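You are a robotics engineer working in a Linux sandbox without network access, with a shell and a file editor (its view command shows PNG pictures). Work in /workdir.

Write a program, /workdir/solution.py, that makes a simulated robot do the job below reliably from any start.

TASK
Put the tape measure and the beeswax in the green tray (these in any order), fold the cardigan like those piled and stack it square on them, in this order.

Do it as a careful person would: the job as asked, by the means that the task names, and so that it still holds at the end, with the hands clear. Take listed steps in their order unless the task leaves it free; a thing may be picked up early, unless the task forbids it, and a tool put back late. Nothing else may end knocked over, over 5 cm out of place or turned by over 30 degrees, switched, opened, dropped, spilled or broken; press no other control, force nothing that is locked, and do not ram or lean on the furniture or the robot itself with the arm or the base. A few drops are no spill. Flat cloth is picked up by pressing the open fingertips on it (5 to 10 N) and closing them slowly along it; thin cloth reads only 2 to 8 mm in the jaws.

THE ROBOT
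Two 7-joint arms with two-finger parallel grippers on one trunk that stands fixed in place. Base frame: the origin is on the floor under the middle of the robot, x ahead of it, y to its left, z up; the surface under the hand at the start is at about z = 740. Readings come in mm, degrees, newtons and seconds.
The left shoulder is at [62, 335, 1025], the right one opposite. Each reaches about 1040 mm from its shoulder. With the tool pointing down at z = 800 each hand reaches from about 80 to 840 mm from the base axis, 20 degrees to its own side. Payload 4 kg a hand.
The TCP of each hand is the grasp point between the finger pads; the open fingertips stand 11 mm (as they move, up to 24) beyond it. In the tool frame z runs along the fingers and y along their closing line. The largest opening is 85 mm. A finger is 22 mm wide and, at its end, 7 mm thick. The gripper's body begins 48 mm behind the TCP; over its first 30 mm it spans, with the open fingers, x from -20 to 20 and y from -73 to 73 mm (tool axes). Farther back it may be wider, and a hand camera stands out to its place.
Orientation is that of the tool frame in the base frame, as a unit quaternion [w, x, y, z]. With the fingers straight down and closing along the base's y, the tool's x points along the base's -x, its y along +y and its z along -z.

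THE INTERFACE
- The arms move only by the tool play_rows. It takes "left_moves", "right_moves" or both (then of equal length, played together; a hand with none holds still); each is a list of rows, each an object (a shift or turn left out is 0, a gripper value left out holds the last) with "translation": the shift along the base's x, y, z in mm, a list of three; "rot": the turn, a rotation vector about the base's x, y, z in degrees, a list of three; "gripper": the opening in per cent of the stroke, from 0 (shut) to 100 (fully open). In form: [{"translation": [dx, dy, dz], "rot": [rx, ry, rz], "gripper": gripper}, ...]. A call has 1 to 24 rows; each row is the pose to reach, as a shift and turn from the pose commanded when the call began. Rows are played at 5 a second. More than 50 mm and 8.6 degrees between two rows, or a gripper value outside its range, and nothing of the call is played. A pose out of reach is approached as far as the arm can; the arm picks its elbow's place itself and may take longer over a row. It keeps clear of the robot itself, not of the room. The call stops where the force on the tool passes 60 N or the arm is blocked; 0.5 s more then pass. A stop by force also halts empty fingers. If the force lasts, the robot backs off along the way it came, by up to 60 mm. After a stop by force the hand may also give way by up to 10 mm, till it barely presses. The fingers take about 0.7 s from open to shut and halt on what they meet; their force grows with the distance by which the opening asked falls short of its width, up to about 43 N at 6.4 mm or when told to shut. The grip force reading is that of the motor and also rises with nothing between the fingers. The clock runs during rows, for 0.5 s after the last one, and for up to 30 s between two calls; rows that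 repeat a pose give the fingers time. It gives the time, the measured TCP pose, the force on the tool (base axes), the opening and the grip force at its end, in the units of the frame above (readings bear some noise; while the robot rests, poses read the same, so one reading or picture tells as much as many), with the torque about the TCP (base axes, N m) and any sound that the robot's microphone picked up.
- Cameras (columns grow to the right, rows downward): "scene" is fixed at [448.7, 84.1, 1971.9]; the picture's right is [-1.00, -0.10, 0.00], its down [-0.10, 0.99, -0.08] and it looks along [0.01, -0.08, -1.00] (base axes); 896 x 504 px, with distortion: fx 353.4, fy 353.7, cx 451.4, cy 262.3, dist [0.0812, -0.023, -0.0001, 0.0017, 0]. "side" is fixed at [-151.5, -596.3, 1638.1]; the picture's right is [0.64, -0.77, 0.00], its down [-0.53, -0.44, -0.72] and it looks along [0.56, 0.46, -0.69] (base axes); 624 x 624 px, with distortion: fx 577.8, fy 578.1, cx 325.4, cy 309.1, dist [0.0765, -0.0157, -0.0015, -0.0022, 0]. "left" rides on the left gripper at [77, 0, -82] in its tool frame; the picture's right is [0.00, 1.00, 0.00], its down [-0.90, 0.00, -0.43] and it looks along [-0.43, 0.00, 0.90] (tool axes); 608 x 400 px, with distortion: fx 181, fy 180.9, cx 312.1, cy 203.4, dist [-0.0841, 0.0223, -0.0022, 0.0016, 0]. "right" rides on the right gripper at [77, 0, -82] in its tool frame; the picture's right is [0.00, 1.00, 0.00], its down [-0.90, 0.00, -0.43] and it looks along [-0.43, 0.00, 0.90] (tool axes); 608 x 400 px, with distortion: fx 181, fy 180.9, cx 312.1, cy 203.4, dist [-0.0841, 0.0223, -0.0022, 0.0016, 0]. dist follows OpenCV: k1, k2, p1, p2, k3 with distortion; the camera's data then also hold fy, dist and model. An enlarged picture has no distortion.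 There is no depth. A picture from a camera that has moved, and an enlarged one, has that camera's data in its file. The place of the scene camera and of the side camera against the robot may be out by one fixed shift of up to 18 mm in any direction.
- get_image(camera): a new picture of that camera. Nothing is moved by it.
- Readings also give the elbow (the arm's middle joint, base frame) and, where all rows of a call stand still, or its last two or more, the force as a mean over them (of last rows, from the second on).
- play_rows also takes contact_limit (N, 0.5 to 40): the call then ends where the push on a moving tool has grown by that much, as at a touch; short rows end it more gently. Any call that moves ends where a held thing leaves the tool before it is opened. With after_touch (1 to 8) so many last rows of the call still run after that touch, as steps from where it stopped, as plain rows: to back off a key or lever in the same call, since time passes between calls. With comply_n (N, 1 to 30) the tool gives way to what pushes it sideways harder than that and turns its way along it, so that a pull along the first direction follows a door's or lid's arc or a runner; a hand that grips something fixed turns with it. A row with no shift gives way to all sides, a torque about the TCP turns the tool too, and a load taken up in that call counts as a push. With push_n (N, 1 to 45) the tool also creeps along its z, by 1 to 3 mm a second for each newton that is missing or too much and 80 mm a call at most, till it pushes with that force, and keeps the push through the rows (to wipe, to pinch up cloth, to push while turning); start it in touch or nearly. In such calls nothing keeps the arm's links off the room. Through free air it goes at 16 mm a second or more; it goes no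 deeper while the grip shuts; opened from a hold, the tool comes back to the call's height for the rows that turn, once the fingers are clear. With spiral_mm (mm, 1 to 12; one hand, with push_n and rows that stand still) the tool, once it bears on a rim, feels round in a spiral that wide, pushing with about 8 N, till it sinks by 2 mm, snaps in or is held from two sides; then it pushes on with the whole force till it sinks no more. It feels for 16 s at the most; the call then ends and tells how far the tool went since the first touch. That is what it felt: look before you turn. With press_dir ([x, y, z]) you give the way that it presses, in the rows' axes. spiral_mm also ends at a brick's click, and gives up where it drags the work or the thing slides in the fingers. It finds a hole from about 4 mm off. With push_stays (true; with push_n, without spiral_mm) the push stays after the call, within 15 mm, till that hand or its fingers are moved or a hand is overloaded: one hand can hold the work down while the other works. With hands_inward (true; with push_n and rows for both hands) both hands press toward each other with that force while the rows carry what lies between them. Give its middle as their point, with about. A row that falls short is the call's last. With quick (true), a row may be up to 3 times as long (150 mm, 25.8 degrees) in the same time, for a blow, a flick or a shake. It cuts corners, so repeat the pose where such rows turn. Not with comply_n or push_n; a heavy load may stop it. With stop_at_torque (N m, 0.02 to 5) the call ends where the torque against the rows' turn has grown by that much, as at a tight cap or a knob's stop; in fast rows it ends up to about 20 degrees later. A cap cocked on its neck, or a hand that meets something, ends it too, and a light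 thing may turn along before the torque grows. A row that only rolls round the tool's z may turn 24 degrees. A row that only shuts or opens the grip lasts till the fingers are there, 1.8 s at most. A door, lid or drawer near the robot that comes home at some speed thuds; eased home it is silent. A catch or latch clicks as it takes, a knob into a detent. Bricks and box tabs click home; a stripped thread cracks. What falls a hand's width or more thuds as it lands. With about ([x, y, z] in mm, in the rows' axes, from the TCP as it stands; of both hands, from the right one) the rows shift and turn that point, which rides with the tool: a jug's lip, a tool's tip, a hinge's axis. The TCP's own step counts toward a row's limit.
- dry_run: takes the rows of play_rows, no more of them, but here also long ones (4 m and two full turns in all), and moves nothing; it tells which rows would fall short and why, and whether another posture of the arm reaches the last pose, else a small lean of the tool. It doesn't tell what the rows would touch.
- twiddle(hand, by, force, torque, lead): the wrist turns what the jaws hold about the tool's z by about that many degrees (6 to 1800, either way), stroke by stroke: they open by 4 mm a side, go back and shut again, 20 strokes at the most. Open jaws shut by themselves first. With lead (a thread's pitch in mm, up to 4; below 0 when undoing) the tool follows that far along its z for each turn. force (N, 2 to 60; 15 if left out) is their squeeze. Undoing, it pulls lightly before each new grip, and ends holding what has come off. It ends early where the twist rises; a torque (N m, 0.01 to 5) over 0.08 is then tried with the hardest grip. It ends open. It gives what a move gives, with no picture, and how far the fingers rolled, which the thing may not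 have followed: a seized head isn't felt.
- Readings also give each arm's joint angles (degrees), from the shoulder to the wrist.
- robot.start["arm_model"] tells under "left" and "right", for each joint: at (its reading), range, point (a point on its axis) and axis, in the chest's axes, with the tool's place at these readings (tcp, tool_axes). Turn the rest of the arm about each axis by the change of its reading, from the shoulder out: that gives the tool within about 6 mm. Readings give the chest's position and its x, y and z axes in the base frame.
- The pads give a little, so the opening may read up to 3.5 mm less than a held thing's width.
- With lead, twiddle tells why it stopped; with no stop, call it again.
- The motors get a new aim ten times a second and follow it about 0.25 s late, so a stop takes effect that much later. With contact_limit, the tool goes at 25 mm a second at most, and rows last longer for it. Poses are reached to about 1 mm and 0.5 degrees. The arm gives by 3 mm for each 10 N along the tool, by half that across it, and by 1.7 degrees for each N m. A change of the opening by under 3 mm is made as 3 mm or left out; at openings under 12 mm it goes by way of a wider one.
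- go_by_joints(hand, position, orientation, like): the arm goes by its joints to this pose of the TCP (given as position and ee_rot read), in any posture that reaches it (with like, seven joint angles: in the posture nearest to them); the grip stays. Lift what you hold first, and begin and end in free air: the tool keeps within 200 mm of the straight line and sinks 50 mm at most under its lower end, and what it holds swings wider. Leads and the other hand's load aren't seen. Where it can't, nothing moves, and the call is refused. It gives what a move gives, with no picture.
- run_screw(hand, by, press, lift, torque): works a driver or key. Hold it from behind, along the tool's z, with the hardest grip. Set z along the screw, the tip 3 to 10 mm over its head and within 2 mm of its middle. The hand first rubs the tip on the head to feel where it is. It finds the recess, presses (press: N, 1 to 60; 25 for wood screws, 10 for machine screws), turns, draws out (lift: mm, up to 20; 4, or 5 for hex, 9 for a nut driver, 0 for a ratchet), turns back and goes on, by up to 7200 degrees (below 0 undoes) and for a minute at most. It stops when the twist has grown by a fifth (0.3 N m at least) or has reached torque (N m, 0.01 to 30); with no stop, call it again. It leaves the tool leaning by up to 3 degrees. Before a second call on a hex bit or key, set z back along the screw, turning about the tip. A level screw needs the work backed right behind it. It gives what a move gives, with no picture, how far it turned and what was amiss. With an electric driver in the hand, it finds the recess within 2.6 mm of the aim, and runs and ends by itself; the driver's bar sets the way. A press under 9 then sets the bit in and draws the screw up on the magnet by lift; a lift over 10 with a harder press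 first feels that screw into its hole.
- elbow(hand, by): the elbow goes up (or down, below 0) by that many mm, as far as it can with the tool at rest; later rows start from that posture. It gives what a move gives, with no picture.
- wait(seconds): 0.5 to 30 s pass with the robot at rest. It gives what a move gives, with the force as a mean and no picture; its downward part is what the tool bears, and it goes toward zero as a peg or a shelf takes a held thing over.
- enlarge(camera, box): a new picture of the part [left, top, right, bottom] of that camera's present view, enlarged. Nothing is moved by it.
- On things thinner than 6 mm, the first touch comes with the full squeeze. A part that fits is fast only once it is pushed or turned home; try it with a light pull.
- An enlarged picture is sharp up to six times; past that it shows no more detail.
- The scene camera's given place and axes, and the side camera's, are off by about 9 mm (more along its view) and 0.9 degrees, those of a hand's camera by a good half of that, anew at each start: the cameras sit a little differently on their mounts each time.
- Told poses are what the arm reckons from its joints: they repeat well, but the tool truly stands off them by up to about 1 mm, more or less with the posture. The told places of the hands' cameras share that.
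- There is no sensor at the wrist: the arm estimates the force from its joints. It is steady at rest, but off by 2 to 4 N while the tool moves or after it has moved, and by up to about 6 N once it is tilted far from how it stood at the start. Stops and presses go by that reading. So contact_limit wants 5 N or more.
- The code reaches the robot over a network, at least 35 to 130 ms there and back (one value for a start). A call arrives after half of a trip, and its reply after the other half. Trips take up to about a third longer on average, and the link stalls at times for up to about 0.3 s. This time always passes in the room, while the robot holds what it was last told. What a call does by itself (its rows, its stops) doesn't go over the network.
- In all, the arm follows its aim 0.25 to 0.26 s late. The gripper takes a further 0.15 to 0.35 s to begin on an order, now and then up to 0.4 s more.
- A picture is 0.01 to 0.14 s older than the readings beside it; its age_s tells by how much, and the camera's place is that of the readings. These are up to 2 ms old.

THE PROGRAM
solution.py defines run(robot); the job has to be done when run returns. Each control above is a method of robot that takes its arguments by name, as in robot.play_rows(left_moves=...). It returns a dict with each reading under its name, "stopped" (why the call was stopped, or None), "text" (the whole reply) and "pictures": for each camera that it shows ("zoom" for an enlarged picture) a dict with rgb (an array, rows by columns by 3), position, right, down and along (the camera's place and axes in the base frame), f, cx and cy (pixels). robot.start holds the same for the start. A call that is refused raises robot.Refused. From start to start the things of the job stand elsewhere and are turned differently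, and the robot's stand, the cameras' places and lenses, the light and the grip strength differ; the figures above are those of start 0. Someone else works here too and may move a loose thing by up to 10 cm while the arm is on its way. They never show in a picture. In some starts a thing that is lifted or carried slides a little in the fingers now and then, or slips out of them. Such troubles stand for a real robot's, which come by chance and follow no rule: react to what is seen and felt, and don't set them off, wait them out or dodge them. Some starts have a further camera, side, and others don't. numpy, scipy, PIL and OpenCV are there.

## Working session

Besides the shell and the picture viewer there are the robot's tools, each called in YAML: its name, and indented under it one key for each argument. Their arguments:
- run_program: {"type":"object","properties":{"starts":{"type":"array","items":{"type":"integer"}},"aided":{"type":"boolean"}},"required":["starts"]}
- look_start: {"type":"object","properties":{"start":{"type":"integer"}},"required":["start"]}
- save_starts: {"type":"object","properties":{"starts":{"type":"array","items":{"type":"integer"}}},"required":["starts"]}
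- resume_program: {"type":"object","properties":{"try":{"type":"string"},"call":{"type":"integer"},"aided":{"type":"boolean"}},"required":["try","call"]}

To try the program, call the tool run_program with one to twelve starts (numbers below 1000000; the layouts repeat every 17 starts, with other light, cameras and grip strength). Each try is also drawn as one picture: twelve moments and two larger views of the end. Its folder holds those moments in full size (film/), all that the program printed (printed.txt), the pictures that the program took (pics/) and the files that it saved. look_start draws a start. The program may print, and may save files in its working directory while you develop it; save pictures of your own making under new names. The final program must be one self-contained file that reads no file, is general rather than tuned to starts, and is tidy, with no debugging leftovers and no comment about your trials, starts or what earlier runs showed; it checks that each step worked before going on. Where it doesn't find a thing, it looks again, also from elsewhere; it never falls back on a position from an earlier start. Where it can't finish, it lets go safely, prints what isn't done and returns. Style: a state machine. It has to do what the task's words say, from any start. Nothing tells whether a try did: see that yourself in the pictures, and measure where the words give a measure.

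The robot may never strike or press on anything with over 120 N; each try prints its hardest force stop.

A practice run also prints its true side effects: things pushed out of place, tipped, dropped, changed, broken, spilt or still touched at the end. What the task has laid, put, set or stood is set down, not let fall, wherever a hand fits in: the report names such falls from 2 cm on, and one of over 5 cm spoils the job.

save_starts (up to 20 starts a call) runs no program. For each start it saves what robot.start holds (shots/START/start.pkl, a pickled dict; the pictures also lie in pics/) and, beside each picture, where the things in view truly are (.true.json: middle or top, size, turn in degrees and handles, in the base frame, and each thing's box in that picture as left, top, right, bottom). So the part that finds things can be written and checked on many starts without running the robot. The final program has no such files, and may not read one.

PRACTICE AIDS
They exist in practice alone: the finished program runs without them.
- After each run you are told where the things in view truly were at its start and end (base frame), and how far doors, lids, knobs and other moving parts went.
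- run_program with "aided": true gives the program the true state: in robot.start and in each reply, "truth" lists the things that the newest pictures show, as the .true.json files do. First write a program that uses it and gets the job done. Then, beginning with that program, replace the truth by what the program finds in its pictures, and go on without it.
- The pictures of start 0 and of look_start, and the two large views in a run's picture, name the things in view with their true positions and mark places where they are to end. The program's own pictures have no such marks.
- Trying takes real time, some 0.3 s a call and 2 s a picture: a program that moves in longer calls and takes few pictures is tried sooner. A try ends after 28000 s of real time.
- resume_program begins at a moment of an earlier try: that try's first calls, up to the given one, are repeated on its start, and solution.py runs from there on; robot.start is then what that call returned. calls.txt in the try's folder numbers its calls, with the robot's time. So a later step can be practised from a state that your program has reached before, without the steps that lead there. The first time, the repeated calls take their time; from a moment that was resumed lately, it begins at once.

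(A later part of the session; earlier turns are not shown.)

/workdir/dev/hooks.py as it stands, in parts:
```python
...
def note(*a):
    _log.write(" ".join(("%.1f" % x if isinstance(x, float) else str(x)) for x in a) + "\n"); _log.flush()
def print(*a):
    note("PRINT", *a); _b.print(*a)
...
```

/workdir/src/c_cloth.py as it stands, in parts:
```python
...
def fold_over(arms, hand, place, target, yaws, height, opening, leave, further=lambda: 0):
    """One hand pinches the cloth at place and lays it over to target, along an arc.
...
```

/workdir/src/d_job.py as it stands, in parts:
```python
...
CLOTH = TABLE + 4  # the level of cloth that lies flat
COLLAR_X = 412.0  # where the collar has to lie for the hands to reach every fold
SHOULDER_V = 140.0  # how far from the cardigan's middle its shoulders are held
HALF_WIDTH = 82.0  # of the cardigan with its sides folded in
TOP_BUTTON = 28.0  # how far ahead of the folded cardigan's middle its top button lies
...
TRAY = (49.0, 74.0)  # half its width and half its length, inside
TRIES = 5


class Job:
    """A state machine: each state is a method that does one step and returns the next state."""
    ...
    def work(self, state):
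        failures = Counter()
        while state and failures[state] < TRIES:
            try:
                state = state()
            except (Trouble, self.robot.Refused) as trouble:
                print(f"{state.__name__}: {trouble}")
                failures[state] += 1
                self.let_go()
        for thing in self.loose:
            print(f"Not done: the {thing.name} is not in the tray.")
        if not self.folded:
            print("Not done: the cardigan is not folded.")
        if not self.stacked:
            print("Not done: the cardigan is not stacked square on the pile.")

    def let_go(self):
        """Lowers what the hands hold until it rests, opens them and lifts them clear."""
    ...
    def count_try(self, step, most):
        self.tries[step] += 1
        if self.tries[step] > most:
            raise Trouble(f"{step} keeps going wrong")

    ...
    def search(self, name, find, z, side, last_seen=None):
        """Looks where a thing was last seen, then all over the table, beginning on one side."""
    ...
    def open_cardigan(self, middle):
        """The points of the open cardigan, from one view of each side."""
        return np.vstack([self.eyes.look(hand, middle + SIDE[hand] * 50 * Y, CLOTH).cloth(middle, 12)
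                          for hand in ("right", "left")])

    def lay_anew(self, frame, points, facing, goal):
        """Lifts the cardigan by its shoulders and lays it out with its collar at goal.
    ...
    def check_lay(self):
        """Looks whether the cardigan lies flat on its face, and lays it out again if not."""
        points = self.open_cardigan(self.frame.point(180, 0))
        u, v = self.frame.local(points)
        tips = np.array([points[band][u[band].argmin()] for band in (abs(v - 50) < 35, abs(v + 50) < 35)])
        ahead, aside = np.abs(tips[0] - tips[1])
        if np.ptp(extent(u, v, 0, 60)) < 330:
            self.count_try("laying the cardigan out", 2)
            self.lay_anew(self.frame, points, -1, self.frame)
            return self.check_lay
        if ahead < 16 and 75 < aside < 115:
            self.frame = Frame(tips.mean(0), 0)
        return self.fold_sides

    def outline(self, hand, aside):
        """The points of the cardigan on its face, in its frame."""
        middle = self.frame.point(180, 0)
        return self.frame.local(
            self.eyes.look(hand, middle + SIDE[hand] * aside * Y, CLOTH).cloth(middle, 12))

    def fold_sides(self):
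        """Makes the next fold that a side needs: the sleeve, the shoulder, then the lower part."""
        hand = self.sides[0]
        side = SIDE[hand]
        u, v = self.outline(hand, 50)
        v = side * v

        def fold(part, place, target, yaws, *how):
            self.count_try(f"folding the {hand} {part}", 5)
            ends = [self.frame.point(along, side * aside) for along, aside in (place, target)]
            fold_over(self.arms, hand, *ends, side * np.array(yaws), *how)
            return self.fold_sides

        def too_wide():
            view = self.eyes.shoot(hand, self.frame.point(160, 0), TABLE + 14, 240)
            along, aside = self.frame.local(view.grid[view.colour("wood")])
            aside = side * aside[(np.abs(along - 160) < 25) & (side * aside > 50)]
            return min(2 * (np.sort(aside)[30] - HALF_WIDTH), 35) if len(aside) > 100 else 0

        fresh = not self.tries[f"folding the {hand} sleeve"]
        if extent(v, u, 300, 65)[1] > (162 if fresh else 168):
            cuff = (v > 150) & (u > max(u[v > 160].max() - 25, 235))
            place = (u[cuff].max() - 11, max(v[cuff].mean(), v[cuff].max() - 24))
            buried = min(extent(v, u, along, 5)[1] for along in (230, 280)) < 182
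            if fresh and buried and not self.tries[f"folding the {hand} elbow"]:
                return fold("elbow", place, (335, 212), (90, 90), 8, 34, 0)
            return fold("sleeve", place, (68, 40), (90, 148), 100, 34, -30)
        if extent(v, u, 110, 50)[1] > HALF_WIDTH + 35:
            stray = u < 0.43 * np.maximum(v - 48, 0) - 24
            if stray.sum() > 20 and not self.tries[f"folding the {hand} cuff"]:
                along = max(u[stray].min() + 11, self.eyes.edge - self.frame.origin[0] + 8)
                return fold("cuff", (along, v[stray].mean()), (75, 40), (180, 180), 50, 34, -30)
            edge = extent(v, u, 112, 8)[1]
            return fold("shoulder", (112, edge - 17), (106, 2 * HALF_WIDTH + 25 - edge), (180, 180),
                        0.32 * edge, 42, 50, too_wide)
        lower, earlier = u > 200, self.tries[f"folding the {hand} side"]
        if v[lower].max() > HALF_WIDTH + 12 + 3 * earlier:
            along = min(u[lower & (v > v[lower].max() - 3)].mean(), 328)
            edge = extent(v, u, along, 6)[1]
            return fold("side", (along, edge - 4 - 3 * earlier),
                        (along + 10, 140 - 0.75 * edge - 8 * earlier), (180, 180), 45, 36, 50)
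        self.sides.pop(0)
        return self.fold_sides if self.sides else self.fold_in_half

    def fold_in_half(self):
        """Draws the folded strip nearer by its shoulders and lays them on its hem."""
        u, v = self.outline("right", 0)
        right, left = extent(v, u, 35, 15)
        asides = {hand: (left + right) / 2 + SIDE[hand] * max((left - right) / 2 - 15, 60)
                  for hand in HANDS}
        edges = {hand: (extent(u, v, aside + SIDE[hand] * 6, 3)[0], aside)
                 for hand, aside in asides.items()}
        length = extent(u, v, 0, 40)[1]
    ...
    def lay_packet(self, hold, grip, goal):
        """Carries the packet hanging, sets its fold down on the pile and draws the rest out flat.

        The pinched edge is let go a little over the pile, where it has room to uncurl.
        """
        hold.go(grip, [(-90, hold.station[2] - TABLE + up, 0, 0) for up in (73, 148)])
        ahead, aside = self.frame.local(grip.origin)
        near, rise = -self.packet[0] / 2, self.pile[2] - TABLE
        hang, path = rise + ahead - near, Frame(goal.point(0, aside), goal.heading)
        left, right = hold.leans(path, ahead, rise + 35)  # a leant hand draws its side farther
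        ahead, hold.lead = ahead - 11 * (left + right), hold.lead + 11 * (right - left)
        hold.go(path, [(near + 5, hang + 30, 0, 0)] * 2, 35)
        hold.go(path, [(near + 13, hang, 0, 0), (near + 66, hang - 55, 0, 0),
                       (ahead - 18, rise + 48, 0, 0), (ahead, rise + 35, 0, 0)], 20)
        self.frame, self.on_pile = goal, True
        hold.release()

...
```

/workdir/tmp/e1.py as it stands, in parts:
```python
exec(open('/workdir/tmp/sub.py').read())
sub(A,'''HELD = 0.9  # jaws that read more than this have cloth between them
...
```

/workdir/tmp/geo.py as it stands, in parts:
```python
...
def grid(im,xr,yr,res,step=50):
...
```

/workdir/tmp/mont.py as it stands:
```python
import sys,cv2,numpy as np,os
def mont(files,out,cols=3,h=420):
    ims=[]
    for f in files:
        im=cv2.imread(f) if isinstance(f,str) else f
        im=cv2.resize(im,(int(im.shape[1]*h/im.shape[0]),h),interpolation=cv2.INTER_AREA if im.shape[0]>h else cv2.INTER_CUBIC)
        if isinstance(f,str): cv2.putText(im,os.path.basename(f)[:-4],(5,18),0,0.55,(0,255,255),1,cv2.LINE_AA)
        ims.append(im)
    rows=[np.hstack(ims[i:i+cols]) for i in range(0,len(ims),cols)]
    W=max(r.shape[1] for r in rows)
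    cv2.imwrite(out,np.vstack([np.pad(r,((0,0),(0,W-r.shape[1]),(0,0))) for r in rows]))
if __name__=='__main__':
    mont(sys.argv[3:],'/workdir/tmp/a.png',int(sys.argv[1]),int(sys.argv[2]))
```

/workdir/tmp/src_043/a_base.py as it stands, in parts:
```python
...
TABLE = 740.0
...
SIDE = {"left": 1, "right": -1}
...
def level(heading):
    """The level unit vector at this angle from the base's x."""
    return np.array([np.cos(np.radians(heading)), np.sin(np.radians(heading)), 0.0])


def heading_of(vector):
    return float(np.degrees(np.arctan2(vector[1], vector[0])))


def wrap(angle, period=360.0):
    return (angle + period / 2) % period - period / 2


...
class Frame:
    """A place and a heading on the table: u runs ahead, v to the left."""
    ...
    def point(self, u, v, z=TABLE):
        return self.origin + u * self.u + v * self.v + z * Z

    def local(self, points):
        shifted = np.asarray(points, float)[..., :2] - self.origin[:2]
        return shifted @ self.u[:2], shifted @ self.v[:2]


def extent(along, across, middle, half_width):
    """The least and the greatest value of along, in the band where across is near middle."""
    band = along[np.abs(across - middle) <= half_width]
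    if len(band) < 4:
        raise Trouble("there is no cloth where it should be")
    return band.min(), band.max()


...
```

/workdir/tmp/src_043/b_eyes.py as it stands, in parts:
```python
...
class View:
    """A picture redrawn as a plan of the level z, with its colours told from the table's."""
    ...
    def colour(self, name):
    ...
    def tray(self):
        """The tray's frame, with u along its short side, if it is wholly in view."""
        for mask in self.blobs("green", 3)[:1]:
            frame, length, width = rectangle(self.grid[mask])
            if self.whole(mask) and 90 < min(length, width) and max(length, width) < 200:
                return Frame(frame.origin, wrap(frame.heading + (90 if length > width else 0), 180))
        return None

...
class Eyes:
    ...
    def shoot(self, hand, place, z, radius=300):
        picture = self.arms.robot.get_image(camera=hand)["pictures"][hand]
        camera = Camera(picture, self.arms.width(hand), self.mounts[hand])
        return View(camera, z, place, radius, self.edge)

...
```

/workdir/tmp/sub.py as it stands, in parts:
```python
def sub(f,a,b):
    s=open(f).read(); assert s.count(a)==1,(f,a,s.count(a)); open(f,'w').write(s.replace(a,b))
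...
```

View /workdir/tmp/a.png

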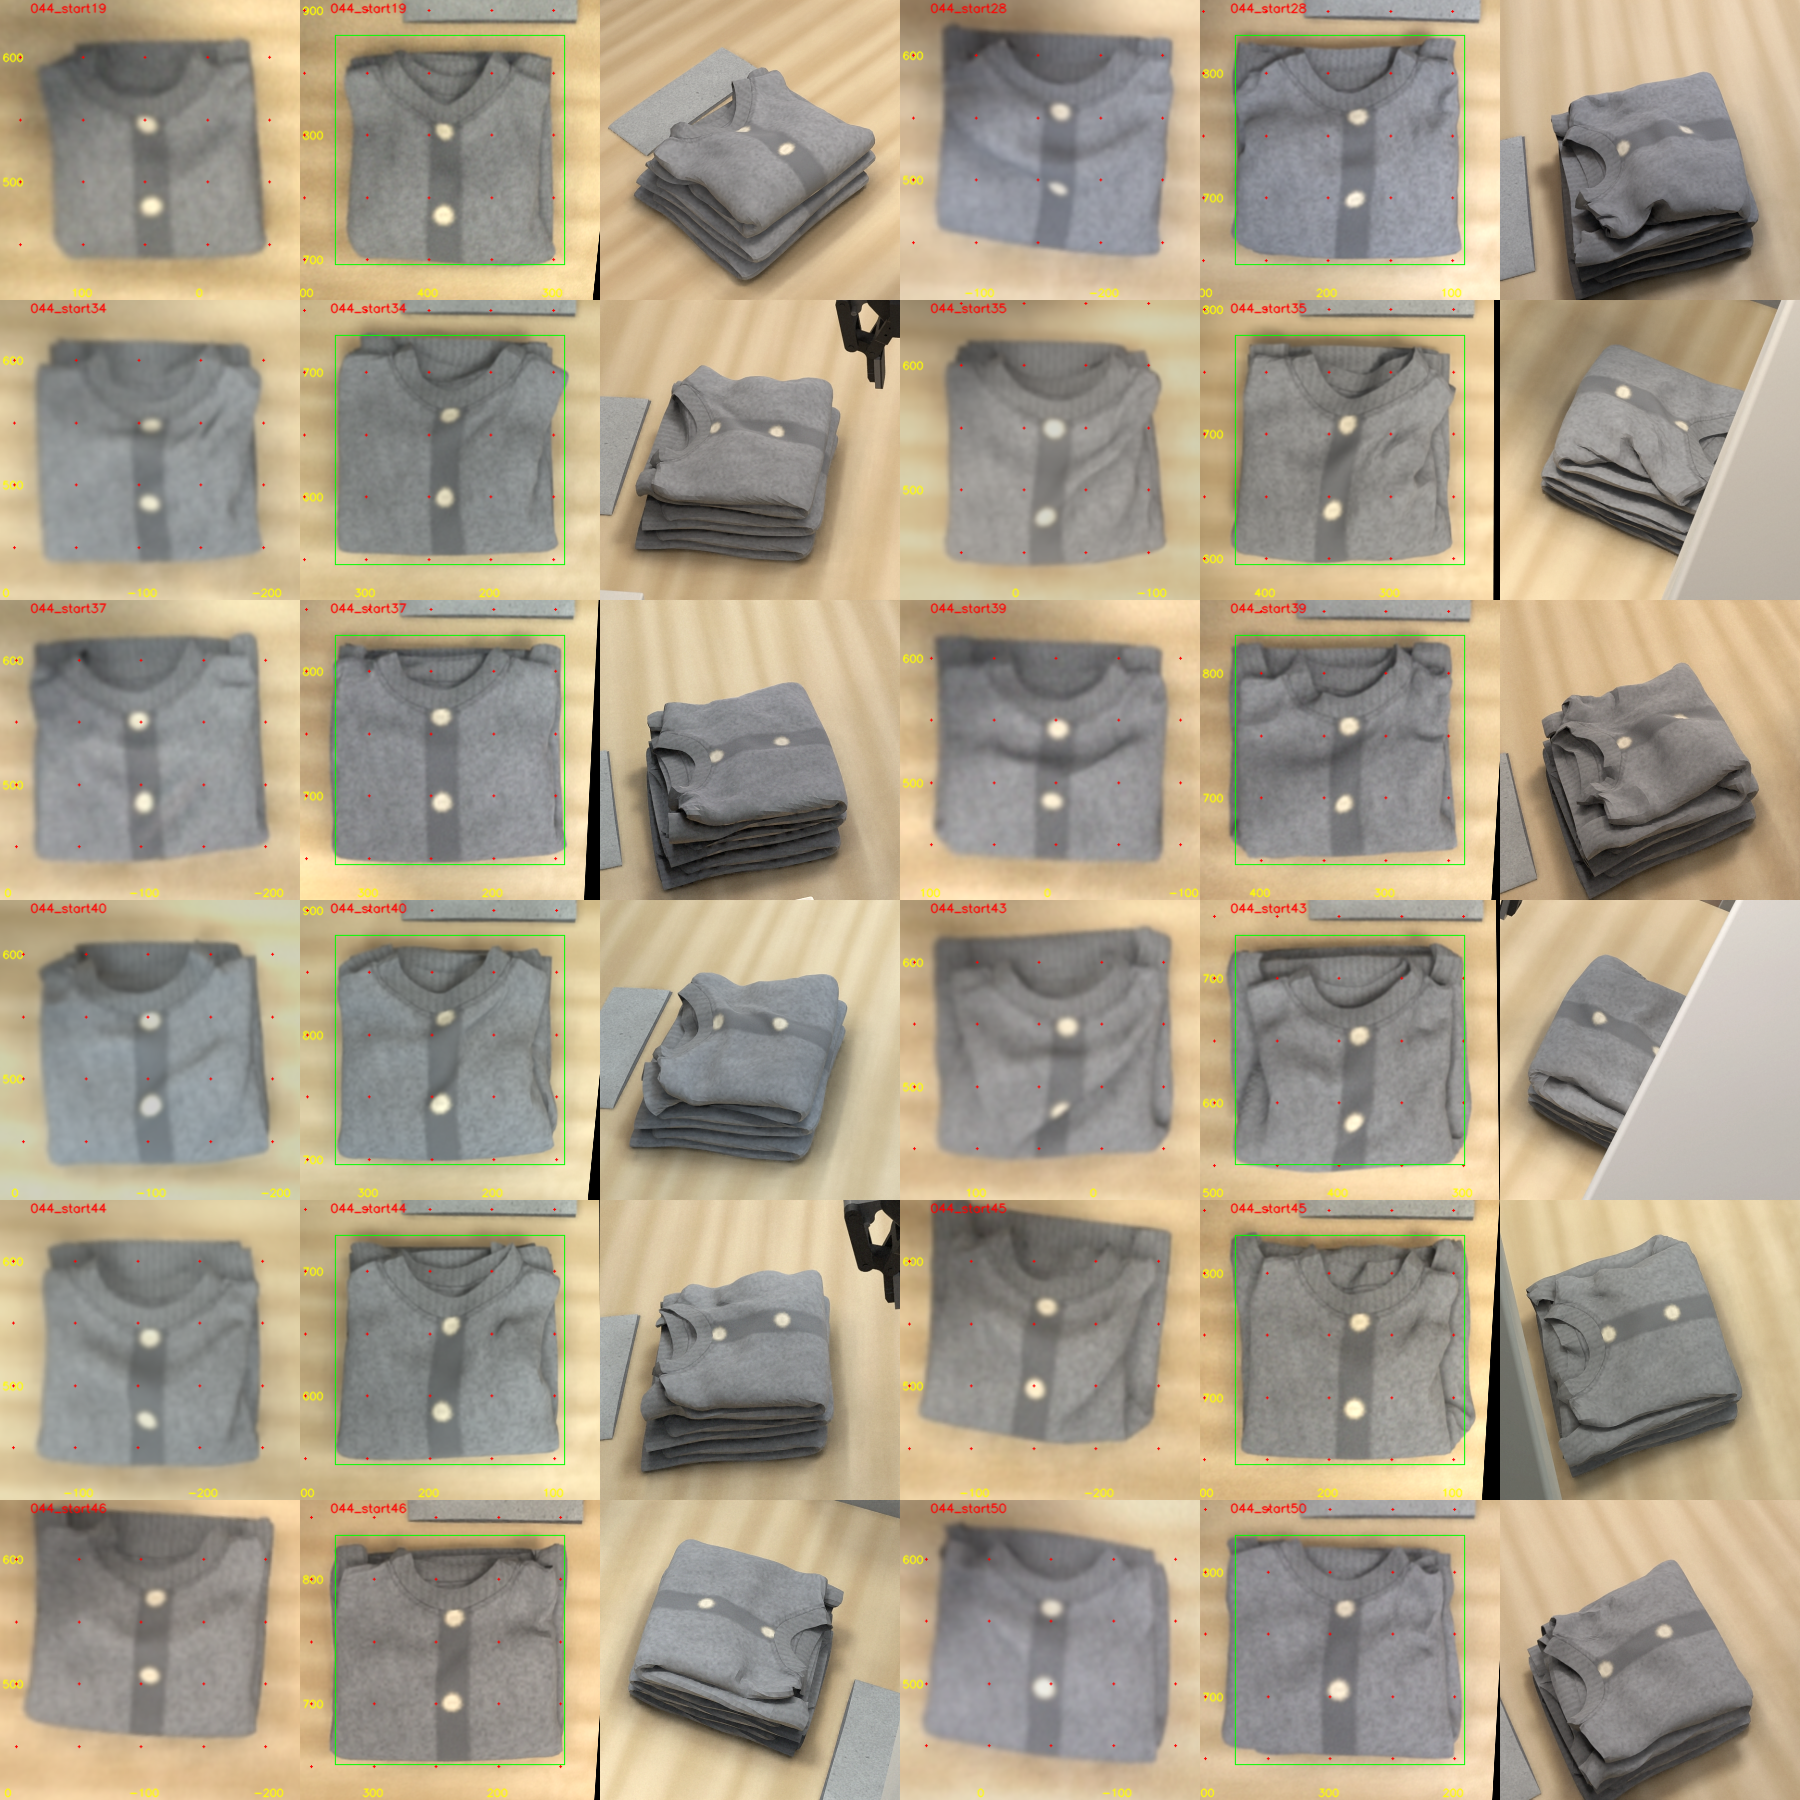

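```bash
cd /workdir; python3 tmp/vw.py 044_start19:fold_sides 044_start35:fold_sides 044_start44:fold_sides lines=0 h=225 r=230 c=8
```

```text
(no output)
```

View /workdir/tmp/a.png

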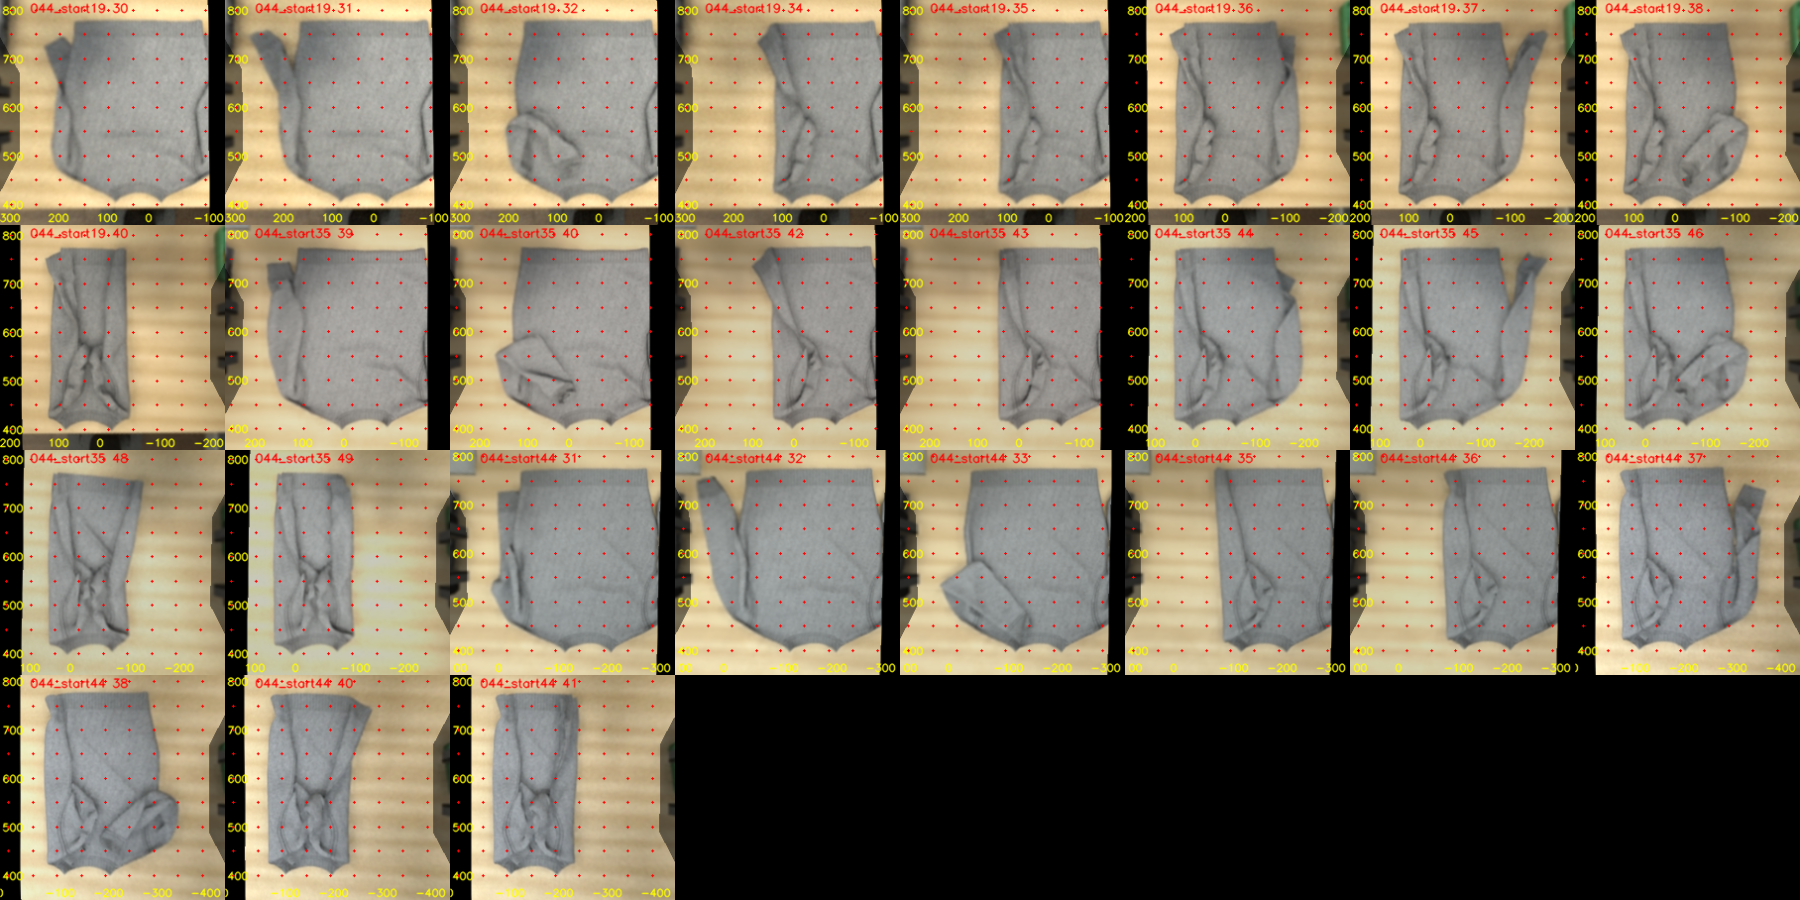

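```bash
cd /workdir; grep -H "" runs/0[2-4]*/printed.txt | sed 's#runs/##; s#/printed.txt##' | cut -c1-170 | awk -F: '{print}' | tail -70; grep -l Traceback runs/0[3-4]*/log.txt
```

```text
029_start16:Not done: the cardigan is not stacked square on the pile.
029_start19:check_stack: the right hand fell short of [850. 326. 799.]
029_start19:check_stack: the right hand fell short of [850. 326. 799.]
029_start19:let_go: the right hand fell short of [852. 327. 920.]
029_start19:check_stack: stacking keeps going wrong
029_start19:check_stack: stacking keeps going wrong
029_start19:check_stack: stacking keeps going wrong
029_start19:Not done: the cardigan is not stacked square on the pile.
029_start24:stack: the hem is not in both hands
029_start3:stack: the hem is not in both hands
030_start19:stack: the right hand fell short of [839. 329. 799.]
030_start19:stack: the pile is nowhere to be seen
030_start19:stack: the pile is nowhere to be seen
030_start19:stack: the pile is nowhere to be seen
030_start19:stack: the pile is nowhere to be seen
030_start19:Not done: the cardigan is not stacked square on the pile.
030_start24:fold_sides: the pinch caught no cloth
030_start31:put_away: the arm was stopped: stopped in row 1 (right hand): the held thing left the tool; the commanded pose is now the measured one
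031_start19:check_stack: the cardigan's buttons are not on top
031_start20:fold_sides: the pinch caught no cloth
031_start22:check_stack: the cardigan's buttons are not on top
031_start22:check_stack: the cardigan's buttons are not on top
031_start22:check_stack: the cardigan's buttons are not on top
031_start22:check_stack: the cardigan's buttons are not on top
031_start22:check_stack: the cardigan's buttons are not on top
031_start22:Not done: the cardigan is not stacked square on the pile.
031_start23:stack: the hem is not in both hands
031_start23:stack: the hem is not in both hands
031_start33:put_away: the arm was stopped: stopped in row 6 (right hand): the held thing left the tool; the commanded pose is now the measured one
031_start8:stack: the hem is not in both hands
031_start8:stack: the hem is not in both hands
032_start19:stack: the right hand fell short of [868. 284. 924.]
032_start19:stack: there is no cloth where it should be
032_start19:stack: there is no cloth where it should be
032_start19:stack: there is no cloth where it should be
032_start19:stack: there is no cloth where it should be
032_start19:Not done: the cardigan is not stacked square on the pile.
033_start0:[([640.0, 234.0, 778.0], -89.0), ([646.0, 242.0, 753.0], -91.0)]
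033_start0:tip [565.24399991 233.699956   776.300044  ] [-1.3, -0.3, 0.0]
033_start0:[([667.0, 233.0, 778.0], -89.0), ([649.0, 241.0, 753.0], -91.0)]
033_start0:half size 90.75600008799972
033_start0:tip [667.16219066 307.90004395 775.5000879 ] [0.7, 0.8, 0.1]
033_start0:[([666.0, 205.0, 778.0], -91.0), ([649.0, 239.0, 753.0], -92.0)]
033_start0:half size 91.90004395099464
034_start2:stack: the right hand fell short of [839. 292. 913.]
034_start28:check_stack: the cardigan does not lie neatly on the pile
034_start28:check_stack: the cardigan does not lie neatly on the pile
034_start28:check_stack: the cardigan does not lie neatly on the pile
034_start28:check_stack: the cardigan does not lie neatly on the pile
034_start28:check_stack: the cardigan does not lie neatly on the pile
034_start28:Not done: the cardigan is not stacked square on the pile.
034_start33:stack: the hem is not in both hands
035_start8:Not done: the cardigan is not stacked square on the pile.
036_start18:Not done: the cardigan is not stacked square on the pile.
037_start8:Not done: the cardigan is not folded.
037_start8:Not done: the cardigan is not stacked square on the pile.
038_start18:Not done: the cardigan is not folded.
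038_start18:Not done: the cardigan is not stacked square on the pile.
039_start8:Not done: the cardigan is not folded.
039_start8:Not done: the cardigan is not stacked square on the pile.
040_start18:Not done: the cardigan is not folded.
040_start18:Not done: the cardigan is not stacked square on the pile.
041_start8:Not done: the cardigan is not folded.
041_start8:Not done: the cardigan is not stacked square on the pile.
042_start18:Not done: the cardigan is not folded.
042_start18:Not done: the cardigan is not stacked square on the pile.
044_start35:put_away: the beeswax has gone from its place
044_start43:put_away: the arm was stopped: stopped in row 1 (right hand): the held thing left the tool; the commanded pose is now the measured one
044_start43:put_away: the arm was stopped: stopped in row 6 (right hand): the held thing left the tool; the commanded pose is now the measured one
044_start45:put_away: the arm was stopped: stopped in row 5 (right hand): the held thing left the tool; the commanded pose is now the measured one
```

```bash
cd /workdir; cat > tmp/tops.py <<'EOF'
import sys,glob,re,ast,numpy as np
R=[]
for d in sorted(x for a in sys.argv[1:] for x in glob.glob(f'/workdir/runs/{a}_*')):
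    log=open(d+'/log.txt').read()
    T=[ast.literal_eval(x) for x in re.findall(r'TRUTH (.*)',log)]
    g=[x for x in T if 'neck' in x]
    E=re.findall(r'STATE fold_in_half[^E]*EDGES (.*)',log)
    if not g or not E: continue
    e=E[-1].split(); L=np.array(e[1:8],float); Rr=np.array(e[9:16],float)
    pre=re.findall(r'PRE .* ([\d.]+)\n',log)
    R.append((d[-11:],(L+Rr)[1:4].mean(),(L+Rr)[4:].mean(),abs(L-Rr)[:4].mean(),g[0]['top_z']-791,float(pre[-1])-740 if pre else np.nan))
    if len(R)==1: print(g[0])
R.sort(key=lambda r:r[1])
for r in R: print(r[0],np.round(r[1:]).astype(int))
A=np.array([r[1:] for r in R]); print(np.corrcoef(A.T).round(2))
EOF
python3 tmp/tops.py 043 044 034
```

```text
{'name': 'grey cardigan', 'centre': [626.0, 179.0, 808.0], 'corners': [[558.0, 267.0, 798.0], [555.0, 95.0, 813.0], [701.0, 102.0, 794.0], [706.0, 268.0, 796.0]], 'top_z': 839.0, 'own_corners': [[636.0, 222.0, 813.0], [663.0, 180.0, 808.0], [692.0, 157.0, 807.0], [688.0, 204.0, 805.0]], 'lies_open': 0.21, 'neck': [705.0, 192.0, 800.0]}
044_start19 [155 154   2  51  52]
/043_start8 [156 154   1  51  54]
044_start35 [158 156   1  49  49]
043_start22 [160 156   9  45  48]
043_start20 [160 152   5  51  52]
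043_start28 [161 159   5  57  58]
034_start26 [162 157   2  50  54]
/043_start2 [162 163   4  47  47]
034_start18 [163 159   2  57  56]
/034_start2 [163 163   2  48  51]
043_start24 [164 166   6  44  45]
/034_start8 [164 163   4  44  53]
034_start10 [165 165   9  48  50]
043_start23 [165 162  17  44  45]
044_start40 [165 164   4  45  43]
044_start43 [165 171  11  51  51]
043_start26 [166 164   7  46  48]
044_start44 [166 165  19  48  52]
034_start28 [167 175   7  48  45]
043_start10 [168 176   2  42  45]
044_start45 [168 180   4  45  49]
043_start18 [169 175   3  43  44]
044_start46 [171 180  10  40  46]
044_start50 [171 166  27  45  47]
034_start22 [172 158   6  49  51]
034_start23 [173 179   6  43  45]
044_start37 [173 175   1  38  42]
044_start34 [173 167   3  47  48]
034_start33 [174 172   1  44  43]
034_start20 [176 178   4  39  42]
044_start39 [176 171   3  46  48]
034_start24 [176 187   6  44  45]
043_start33 [177 176  10  50  48]
034_start19 [178 177   4  44  44]
043_start19 [178 166   4  50  51]
044_start28 [178 173  18  51  52]
[[ 1.    0.76  0.17 -0.4  -0.47]
 [ 0.76  1.    0.08 -0.58 -0.62]
 [ 0.17  0.08  1.    0.01  0.02]
 [-0.4  -0.58  0.01  1.    0.85]
 [-0.47 -0.62  0.02  0.85  1.  ]]
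```

```bash
cd /workdir; cp -r src tmp/src_044; python3 - <<'EOF'
exec(open('/workdir/tmp/sub.py').read())
sub(D,'ahead - 11 * (left + right), hold.lead + 11 * (right - left)','ahead - 6 * (left + right), hold.lead + 6 * (right - left)')
sub(D,'HALF_WIDTH = 82.0','HALF_WIDTH = 84.0')
sub(D,'TRIES = 5\n','TRIES = 6  # failures in a row after which a step is given up\n')
sub(D,'''        failures = Counter()
        while state and failures[state] < TRIES:
            try:
                state = state()
            except (Trouble, self.robot.Refused) as trouble:
                print(f"{state.__name__}: {trouble}")
                failures[state] += 1
''','''        failures = 0
        while state and failures < TRIES:
            try:
                state, failures = state(), 0
            except (Trouble, self.robot.Refused) as trouble:
                print(f"{state.__name__}: {trouble}")
                failures += 1
''')
sub(D,'''        tips = np.array([points[band][u[band].argmin()] for band in (abs(v - 50) < 35, abs(v + 50) < 35)])
        ahead, aside = np.abs(tips[0] - tips[1])
        if np.ptp(extent(u, v, 0, 60)) < 330:
            self.count_try("laying the cardigan out", 2)
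            self.lay_anew(self.frame, points, -1, self.frame)
            return self.check_lay
''','''        if np.ptp(extent(u, v, 0, 60)) < 330:
            self.count_try("laying the cardigan out", 2)
            self.lay_anew(self.frame, points, -1, self.frame)
            return self.check_lay
        tips = points[[np.argmin(np.where(np.abs(v - aside) < 35, u, np.inf)) for aside in (50, -50)]]
        ahead, aside = np.abs(tips[0] - tips[1])
''')
s=open(D).read()
a=s.index('    def fold_sides(self):'); b=s.index('    def fold_in_half(self):')
new='''    def fold_sides(self):
        """Makes the next fold that a side needs: the sleeve, the shoulder, then the lower part."""
        hand = self.sides[0]
        u, v = self.outline(hand, 50)
        v = SIDE[hand] * v
        if extent(v, u, 300, 65)[1] > (168 if self.folds(hand, "sleeve") else 162):
            self.fold_sleeve(hand, u, v)
        elif extent(v, u, 110, 50)[1] > HALF_WIDTH + 33:
            self.fold_shoulder(hand, u, v)
        elif v[u > 200].max() > HALF_WIDTH + 12 + 3 * self.folds(hand, "side"):
            self.fold_lower_part(hand, u, v)
        else:
            self.sides.pop(0)
        return self.fold_sides if self.sides else self.fold_in_half

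    def folds(self, hand, part):
        return self.tries[f"folding the {hand} {part}"]

    def fold(self, hand, part, place, target, yaws, **how):
        """Lays a part over from place to target, both with v counted toward the hand's side."""
        self.count_try(f"folding the {hand} {part}", 5)
        ends = [self.frame.point(along, SIDE[hand] * aside) for along, aside in (place, target)]
        fold_over(self.arms, hand, *ends, SIDE[hand] * np.array(yaws), **how)

    def fold_sleeve(self, hand, u, v):
        """Lays the cuff behind the collar; an elbow that lies under the body is drawn out first."""
        cuff = (v > 150) & (u >= max(u[v > 160].max() - 25, 235))
        place = (u[cuff].max() - 11, max(v[cuff].mean(), v[cuff].max() - 24))
        untouched = not self.folds(hand, "sleeve") + self.folds(hand, "elbow")
        if untouched and min(extent(v, u, along, 5)[1] for along in (230, 280)) < 182:
            self.fold(hand, "elbow", place, (335, 212), (90, 90), height=8, opening=34, leave=0)
        else:
            self.fold(hand, "sleeve", place, (68, 40), (90, 148), height=100, opening=34, leave=-30)

    def fold_shoulder(self, hand, u, v):
        """Folds the shoulder in with its sleeve; a cuff that lies beyond it is taken back first."""
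        def too_wide():
            view = self.eyes.shoot(hand, self.frame.point(160, 0), TABLE + 14, 240)
            along, aside = self.frame.local(view.grid[view.colour("wood")])
            aside = SIDE[hand] * aside[(np.abs(along - 160) < 25) & (SIDE[hand] * aside > 50)]
            return min(2 * (np.sort(aside)[30] - HALF_WIDTH), 35) if len(aside) > 100 else 0

        stray, edge = u < 0.43 * np.maximum(v - 48, 0) - 24, extent(v, u, 112, 8)[1]
        if stray.sum() > 20 and not self.folds(hand, "cuff"):
            along = max(u[stray].min() + 11, self.eyes.edge - self.frame.origin[0] + 8)
            self.fold(hand, "cuff", (along, v[stray].mean()), (75, 40), (180, 180),
                      height=50, opening=34, leave=-30)
        else:
            self.fold(hand, "shoulder", (112, edge - 17), (106, 2 * HALF_WIDTH + 25 - edge),
                      (180, 180), height=0.32 * edge, opening=42, leave=50, further=too_wide)

    def fold_lower_part(self, hand, u, v):
        """Folds the side in where it is widest, a little farther each time that it springs back."""
        lower, earlier = u > 200, self.folds(hand, "side")
        along = min(u[lower & (v > v[lower].max() - 3)].mean(), 328)
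        edge = extent(v, u, along, 6)[1]
        self.fold(hand, "side", (along, edge - 4 - 3 * earlier),
                  (along + 10, 143 - 0.75 * edge - 8 * earlier), (180, 180),
                  height=45, opening=36, leave=50)

'''
open(D,'w').write(s[:a]+new+s[b:])
EOF
cat > dev/near.py <<'EOF'

def _near_test(self):
    _J["state"] = "near"
    row = self.search("cardigan", lambda view: view.row(4, 9), CLOTH, -1, self.middle)
    frame = Frame(row.mean(0), wrap(heading_of(row[-1] - row[0]), 180))
    points = self.open_cardigan(frame.origin)
    between = (self.pile[1] + self.tray.origin[1]) / 2
    first = Frame((self.eyes.edge + 56, self.middle[1] - 10), 5)
    self.lay_anew(frame, points, 1, first)
    note("NEAR first laid")
    points = self.open_cardigan(first.point(180, 0))
    self.middle = np.array([self.eyes.edge + 195, between, 0])
    hem = np.sign(between) * 90
    goal = Frame(self.middle - 183 * level(hem), hem)
    self.lay_anew(first, points, -1, goal)
    note("NEAR quarter turned", hem)
    points = self.open_cardigan(self.middle)
    self.frame = Frame((max(COLLAR_X, self.eyes.edge + 26), between), 0)
    u, v = goal.local(points)
    self.lay_anew(Frame(goal.point(183, np.mean(extent(v, u, 60, 10))), wrap(hem + 180)), points, 1, self.frame)
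    note("NEAR turned over")
    self.open_cardigan(self.frame.point(180, 0))
    return None
def _near_once(self):
    try:
        return _near_test(self)
    except (Trouble, self.robot.Refused) as t:
        print("NEAR trouble", t); self.let_go()
def _put(self):
    side = -np.sign(self.pile[1] - self.middle[1])
    self.tray = self.search("tray", View.tray, TABLE + 24, side)
    return _near_once(self)
Job.put_away = _put
EOF
python3 build.py extra=probe,near; sed -n '/def turn_over/,/return self.check_lay/p' src/d_job.py | head -5; grep -E "play|view|STATE" runs/044_start50/log.txt | sed -n '/STATE turn_over/,/STATE check_lay/p' | cut -c1-200
```

```text
    def turn_over(self):
        """Lays the cardigan on its face with its collar near, after a quarter turn if need be."""
        row = self.search("cardigan", lambda view: view.row(4, 9), CLOTH, -1, self.middle)
        frame = Frame(row.mean(0), heading_of(row[-1] - row[0]))
        points = self.open_cardigan(frame.origin)
STATE turn_over call 76 t 93.8 real 253
    play t=96.9 n=9  | r [595. -94. 980.] miss 1 F[ 1. -1.  1.] w49.9 gf0
  view v28_turn_over right [595.2 -35.3   0. ] 744.0
    play t=98.8 n=2  | r [ 602. -144. 1000.] miss 2 F[ 2. -1. -1.] w49.9 gf0
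  view v29_turn_over right [602.1 -88.8   0. ] 744.0
    play t=100.8 n=7  | l [602.  69. 999.] miss 1 F[ 1. -0.  1.] w85.3 gf0 | r [ 449. -389.  961.] miss 1 F[ 1. -1. -0.] w50.4 gf0
  view v30_turn_over left [602.1  11.2   0. ] 744.0
    play t=103.3 n=9  | l [430.  78. 753.] miss 1 F[-0. -1.  0.] w34.3 gf0 | r [ 468. -194.  751.] miss 1 F[0. 0. 1.] w34.3 gf0
    play t=105.9 n=10 ('push_n', 7.9661056580656915)  | l [444.  71. 748.] miss 6 F[-3.  0.  9.] w2.1 gf25 | r [ 479. -184.  747.] miss 5 F[-1. -2. 10.] w2.3 gf24
    play t=107.6 n=6  | l [431.  75. 746.] miss 1 F[ 1. -2.  5.] w34.1 gf0
    play t=109.4 n=6  | l [434.  77. 749.] miss 3 F[ 0. -0.  0.] w33.5 gf0
    play t=111.9 n=10 ('push_n', 7.693748111446187)  | l [447.  72. 747.] miss 2 F[-2.  0.  8.] w2.1 gf22
    play t=113.7 n=6  | l [435.  75. 747.] miss 1 F[-0. -1.  7.] w34.3 gf0
    play t=115.5 n=6  | l [438.  77. 748.] miss 4 F[-0. -0.  0.] w34.1 gf0
    play t=118.0 n=10 ('push_n', 7.829219103291237)  | l [452.  71. 747.] miss 3 F[-2. -0.  8.] w2.3 gf25
    play t=120.1 n=7  | l [510.  78. 944.] miss 4 F[-0. -1. -1.] w2.3 gf25 | r [ 540. -177.  948.] miss 4 F[-0.  0. -2.] w2.1 gf24
    play t=125.3 n=20  | l [ 663. -264. 1077.] miss 1 F[-2. -0. -1.] w2.3 gf24 | r [ 407. -264. 1081.] miss 1 F[ 2. -1. -2.] w2.1 gf24
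    play t=133.6 n=19  | l [663.  76. 754.] miss 1 F[-0. -2. -0.] w2.3 gf25 | r [407.  80. 755.] miss 1 F[ 1. -2. -0.] w2.1 gf25
    play t=135.4 n=6  | l [669.  89. 754.] miss 0 F[-1. -1. -1.] w34.3 gf0 | r [401.  93. 754.] miss 1 F[ 0. -1. -0.] w34.3 gf0
    play t=136.6 n=3  | l [705.  59. 844.] miss 1 F[ 0. -1.  0.] w34.3 gf0 | r [366.  62. 845.] miss 1 F[ 0. -1. -2.] w34.3 gf0
STATE turn_over call 97 t 151.3 real 828
    play t=153.6 n=5  | r [ 535. -117.  980.] miss 0 F[ 1. -0.  1.] w34.3 gf0
  view v31_turn_over right [535.2 -59.9   0. ] 744.0
    play t=155.4 n=2  | r [ 538. -169.  999.] miss 2 F[ 2. -0.  1.] w34.3 gf0
  view v32_turn_over right [ 539.1 -112.7    0. ] 744.0
    play t=157.6 n=7  | l [539.  43. 999.] miss 1 F[-0. -1. -0.] w34.3 gf0 | r [ 450. -413.  961.] miss 1 F[-0. -1.  1.] w34.3 gf0
  view v33_turn_over left [539.1 -12.7   0. ] 744.0
    play t=161.9 n=18  | l [398.  80. 752.] miss 1 F[-1. -1.  1.] w34.3 gf0 | r [672.  85. 751.] miss 1 F[ 0. -1.  1.] w34.3 gf0
    play t=164.5 n=10 ('push_n', 8.564637553668447)  | l [407.  69. 747.] miss 6 F[-1.  1. 10.] w2.3 gf25 | r [671.  74. 746.] miss 7 F[0. 0. 8.] w2.3 gf25
    play t=166.9 n=9  | l [409.   8. 948.] miss 3 F[ 0. -1.  0.] w2.3 gf25 | r [671.  12. 941.] miss 8 F[-0. -0. -2.] w2.3 gf25
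    play t=172.6 n=20  | l [ 787.   72. 1069.] miss 1 F[-1. -1. -1.] w2.3 gf25 | r [ 788. -192. 1065.] miss 1 F[ 1. -1. -3.] w2.3 gf24
    play t=177.0 n=19  | l [456.  72. 753.] miss 1 F[-0. -2.  1.] w2.3 gf25 | r [ 458. -193.  754.] miss 1 F[ 2. -2.  0.] w2.3 gf25
    play t=178.4 n=1  | l [456.  72. 754.] miss 1 F[ 0. -3.  2.] w21.3 gf0 | r [ 458. -192.  754.] miss 1 F[ 0. -1. -1.] w21.6 gf0
    play t=179.5 n=3  | l [425. 107. 843.] miss 2 F[-0. -1. -1.] w21.3 gf0 | r [ 429. -227.  844.] miss 1 F[ 1. -0. -1.] w21.3 gf0
STATE check_lay call 112 t 191.4 real 1119
```

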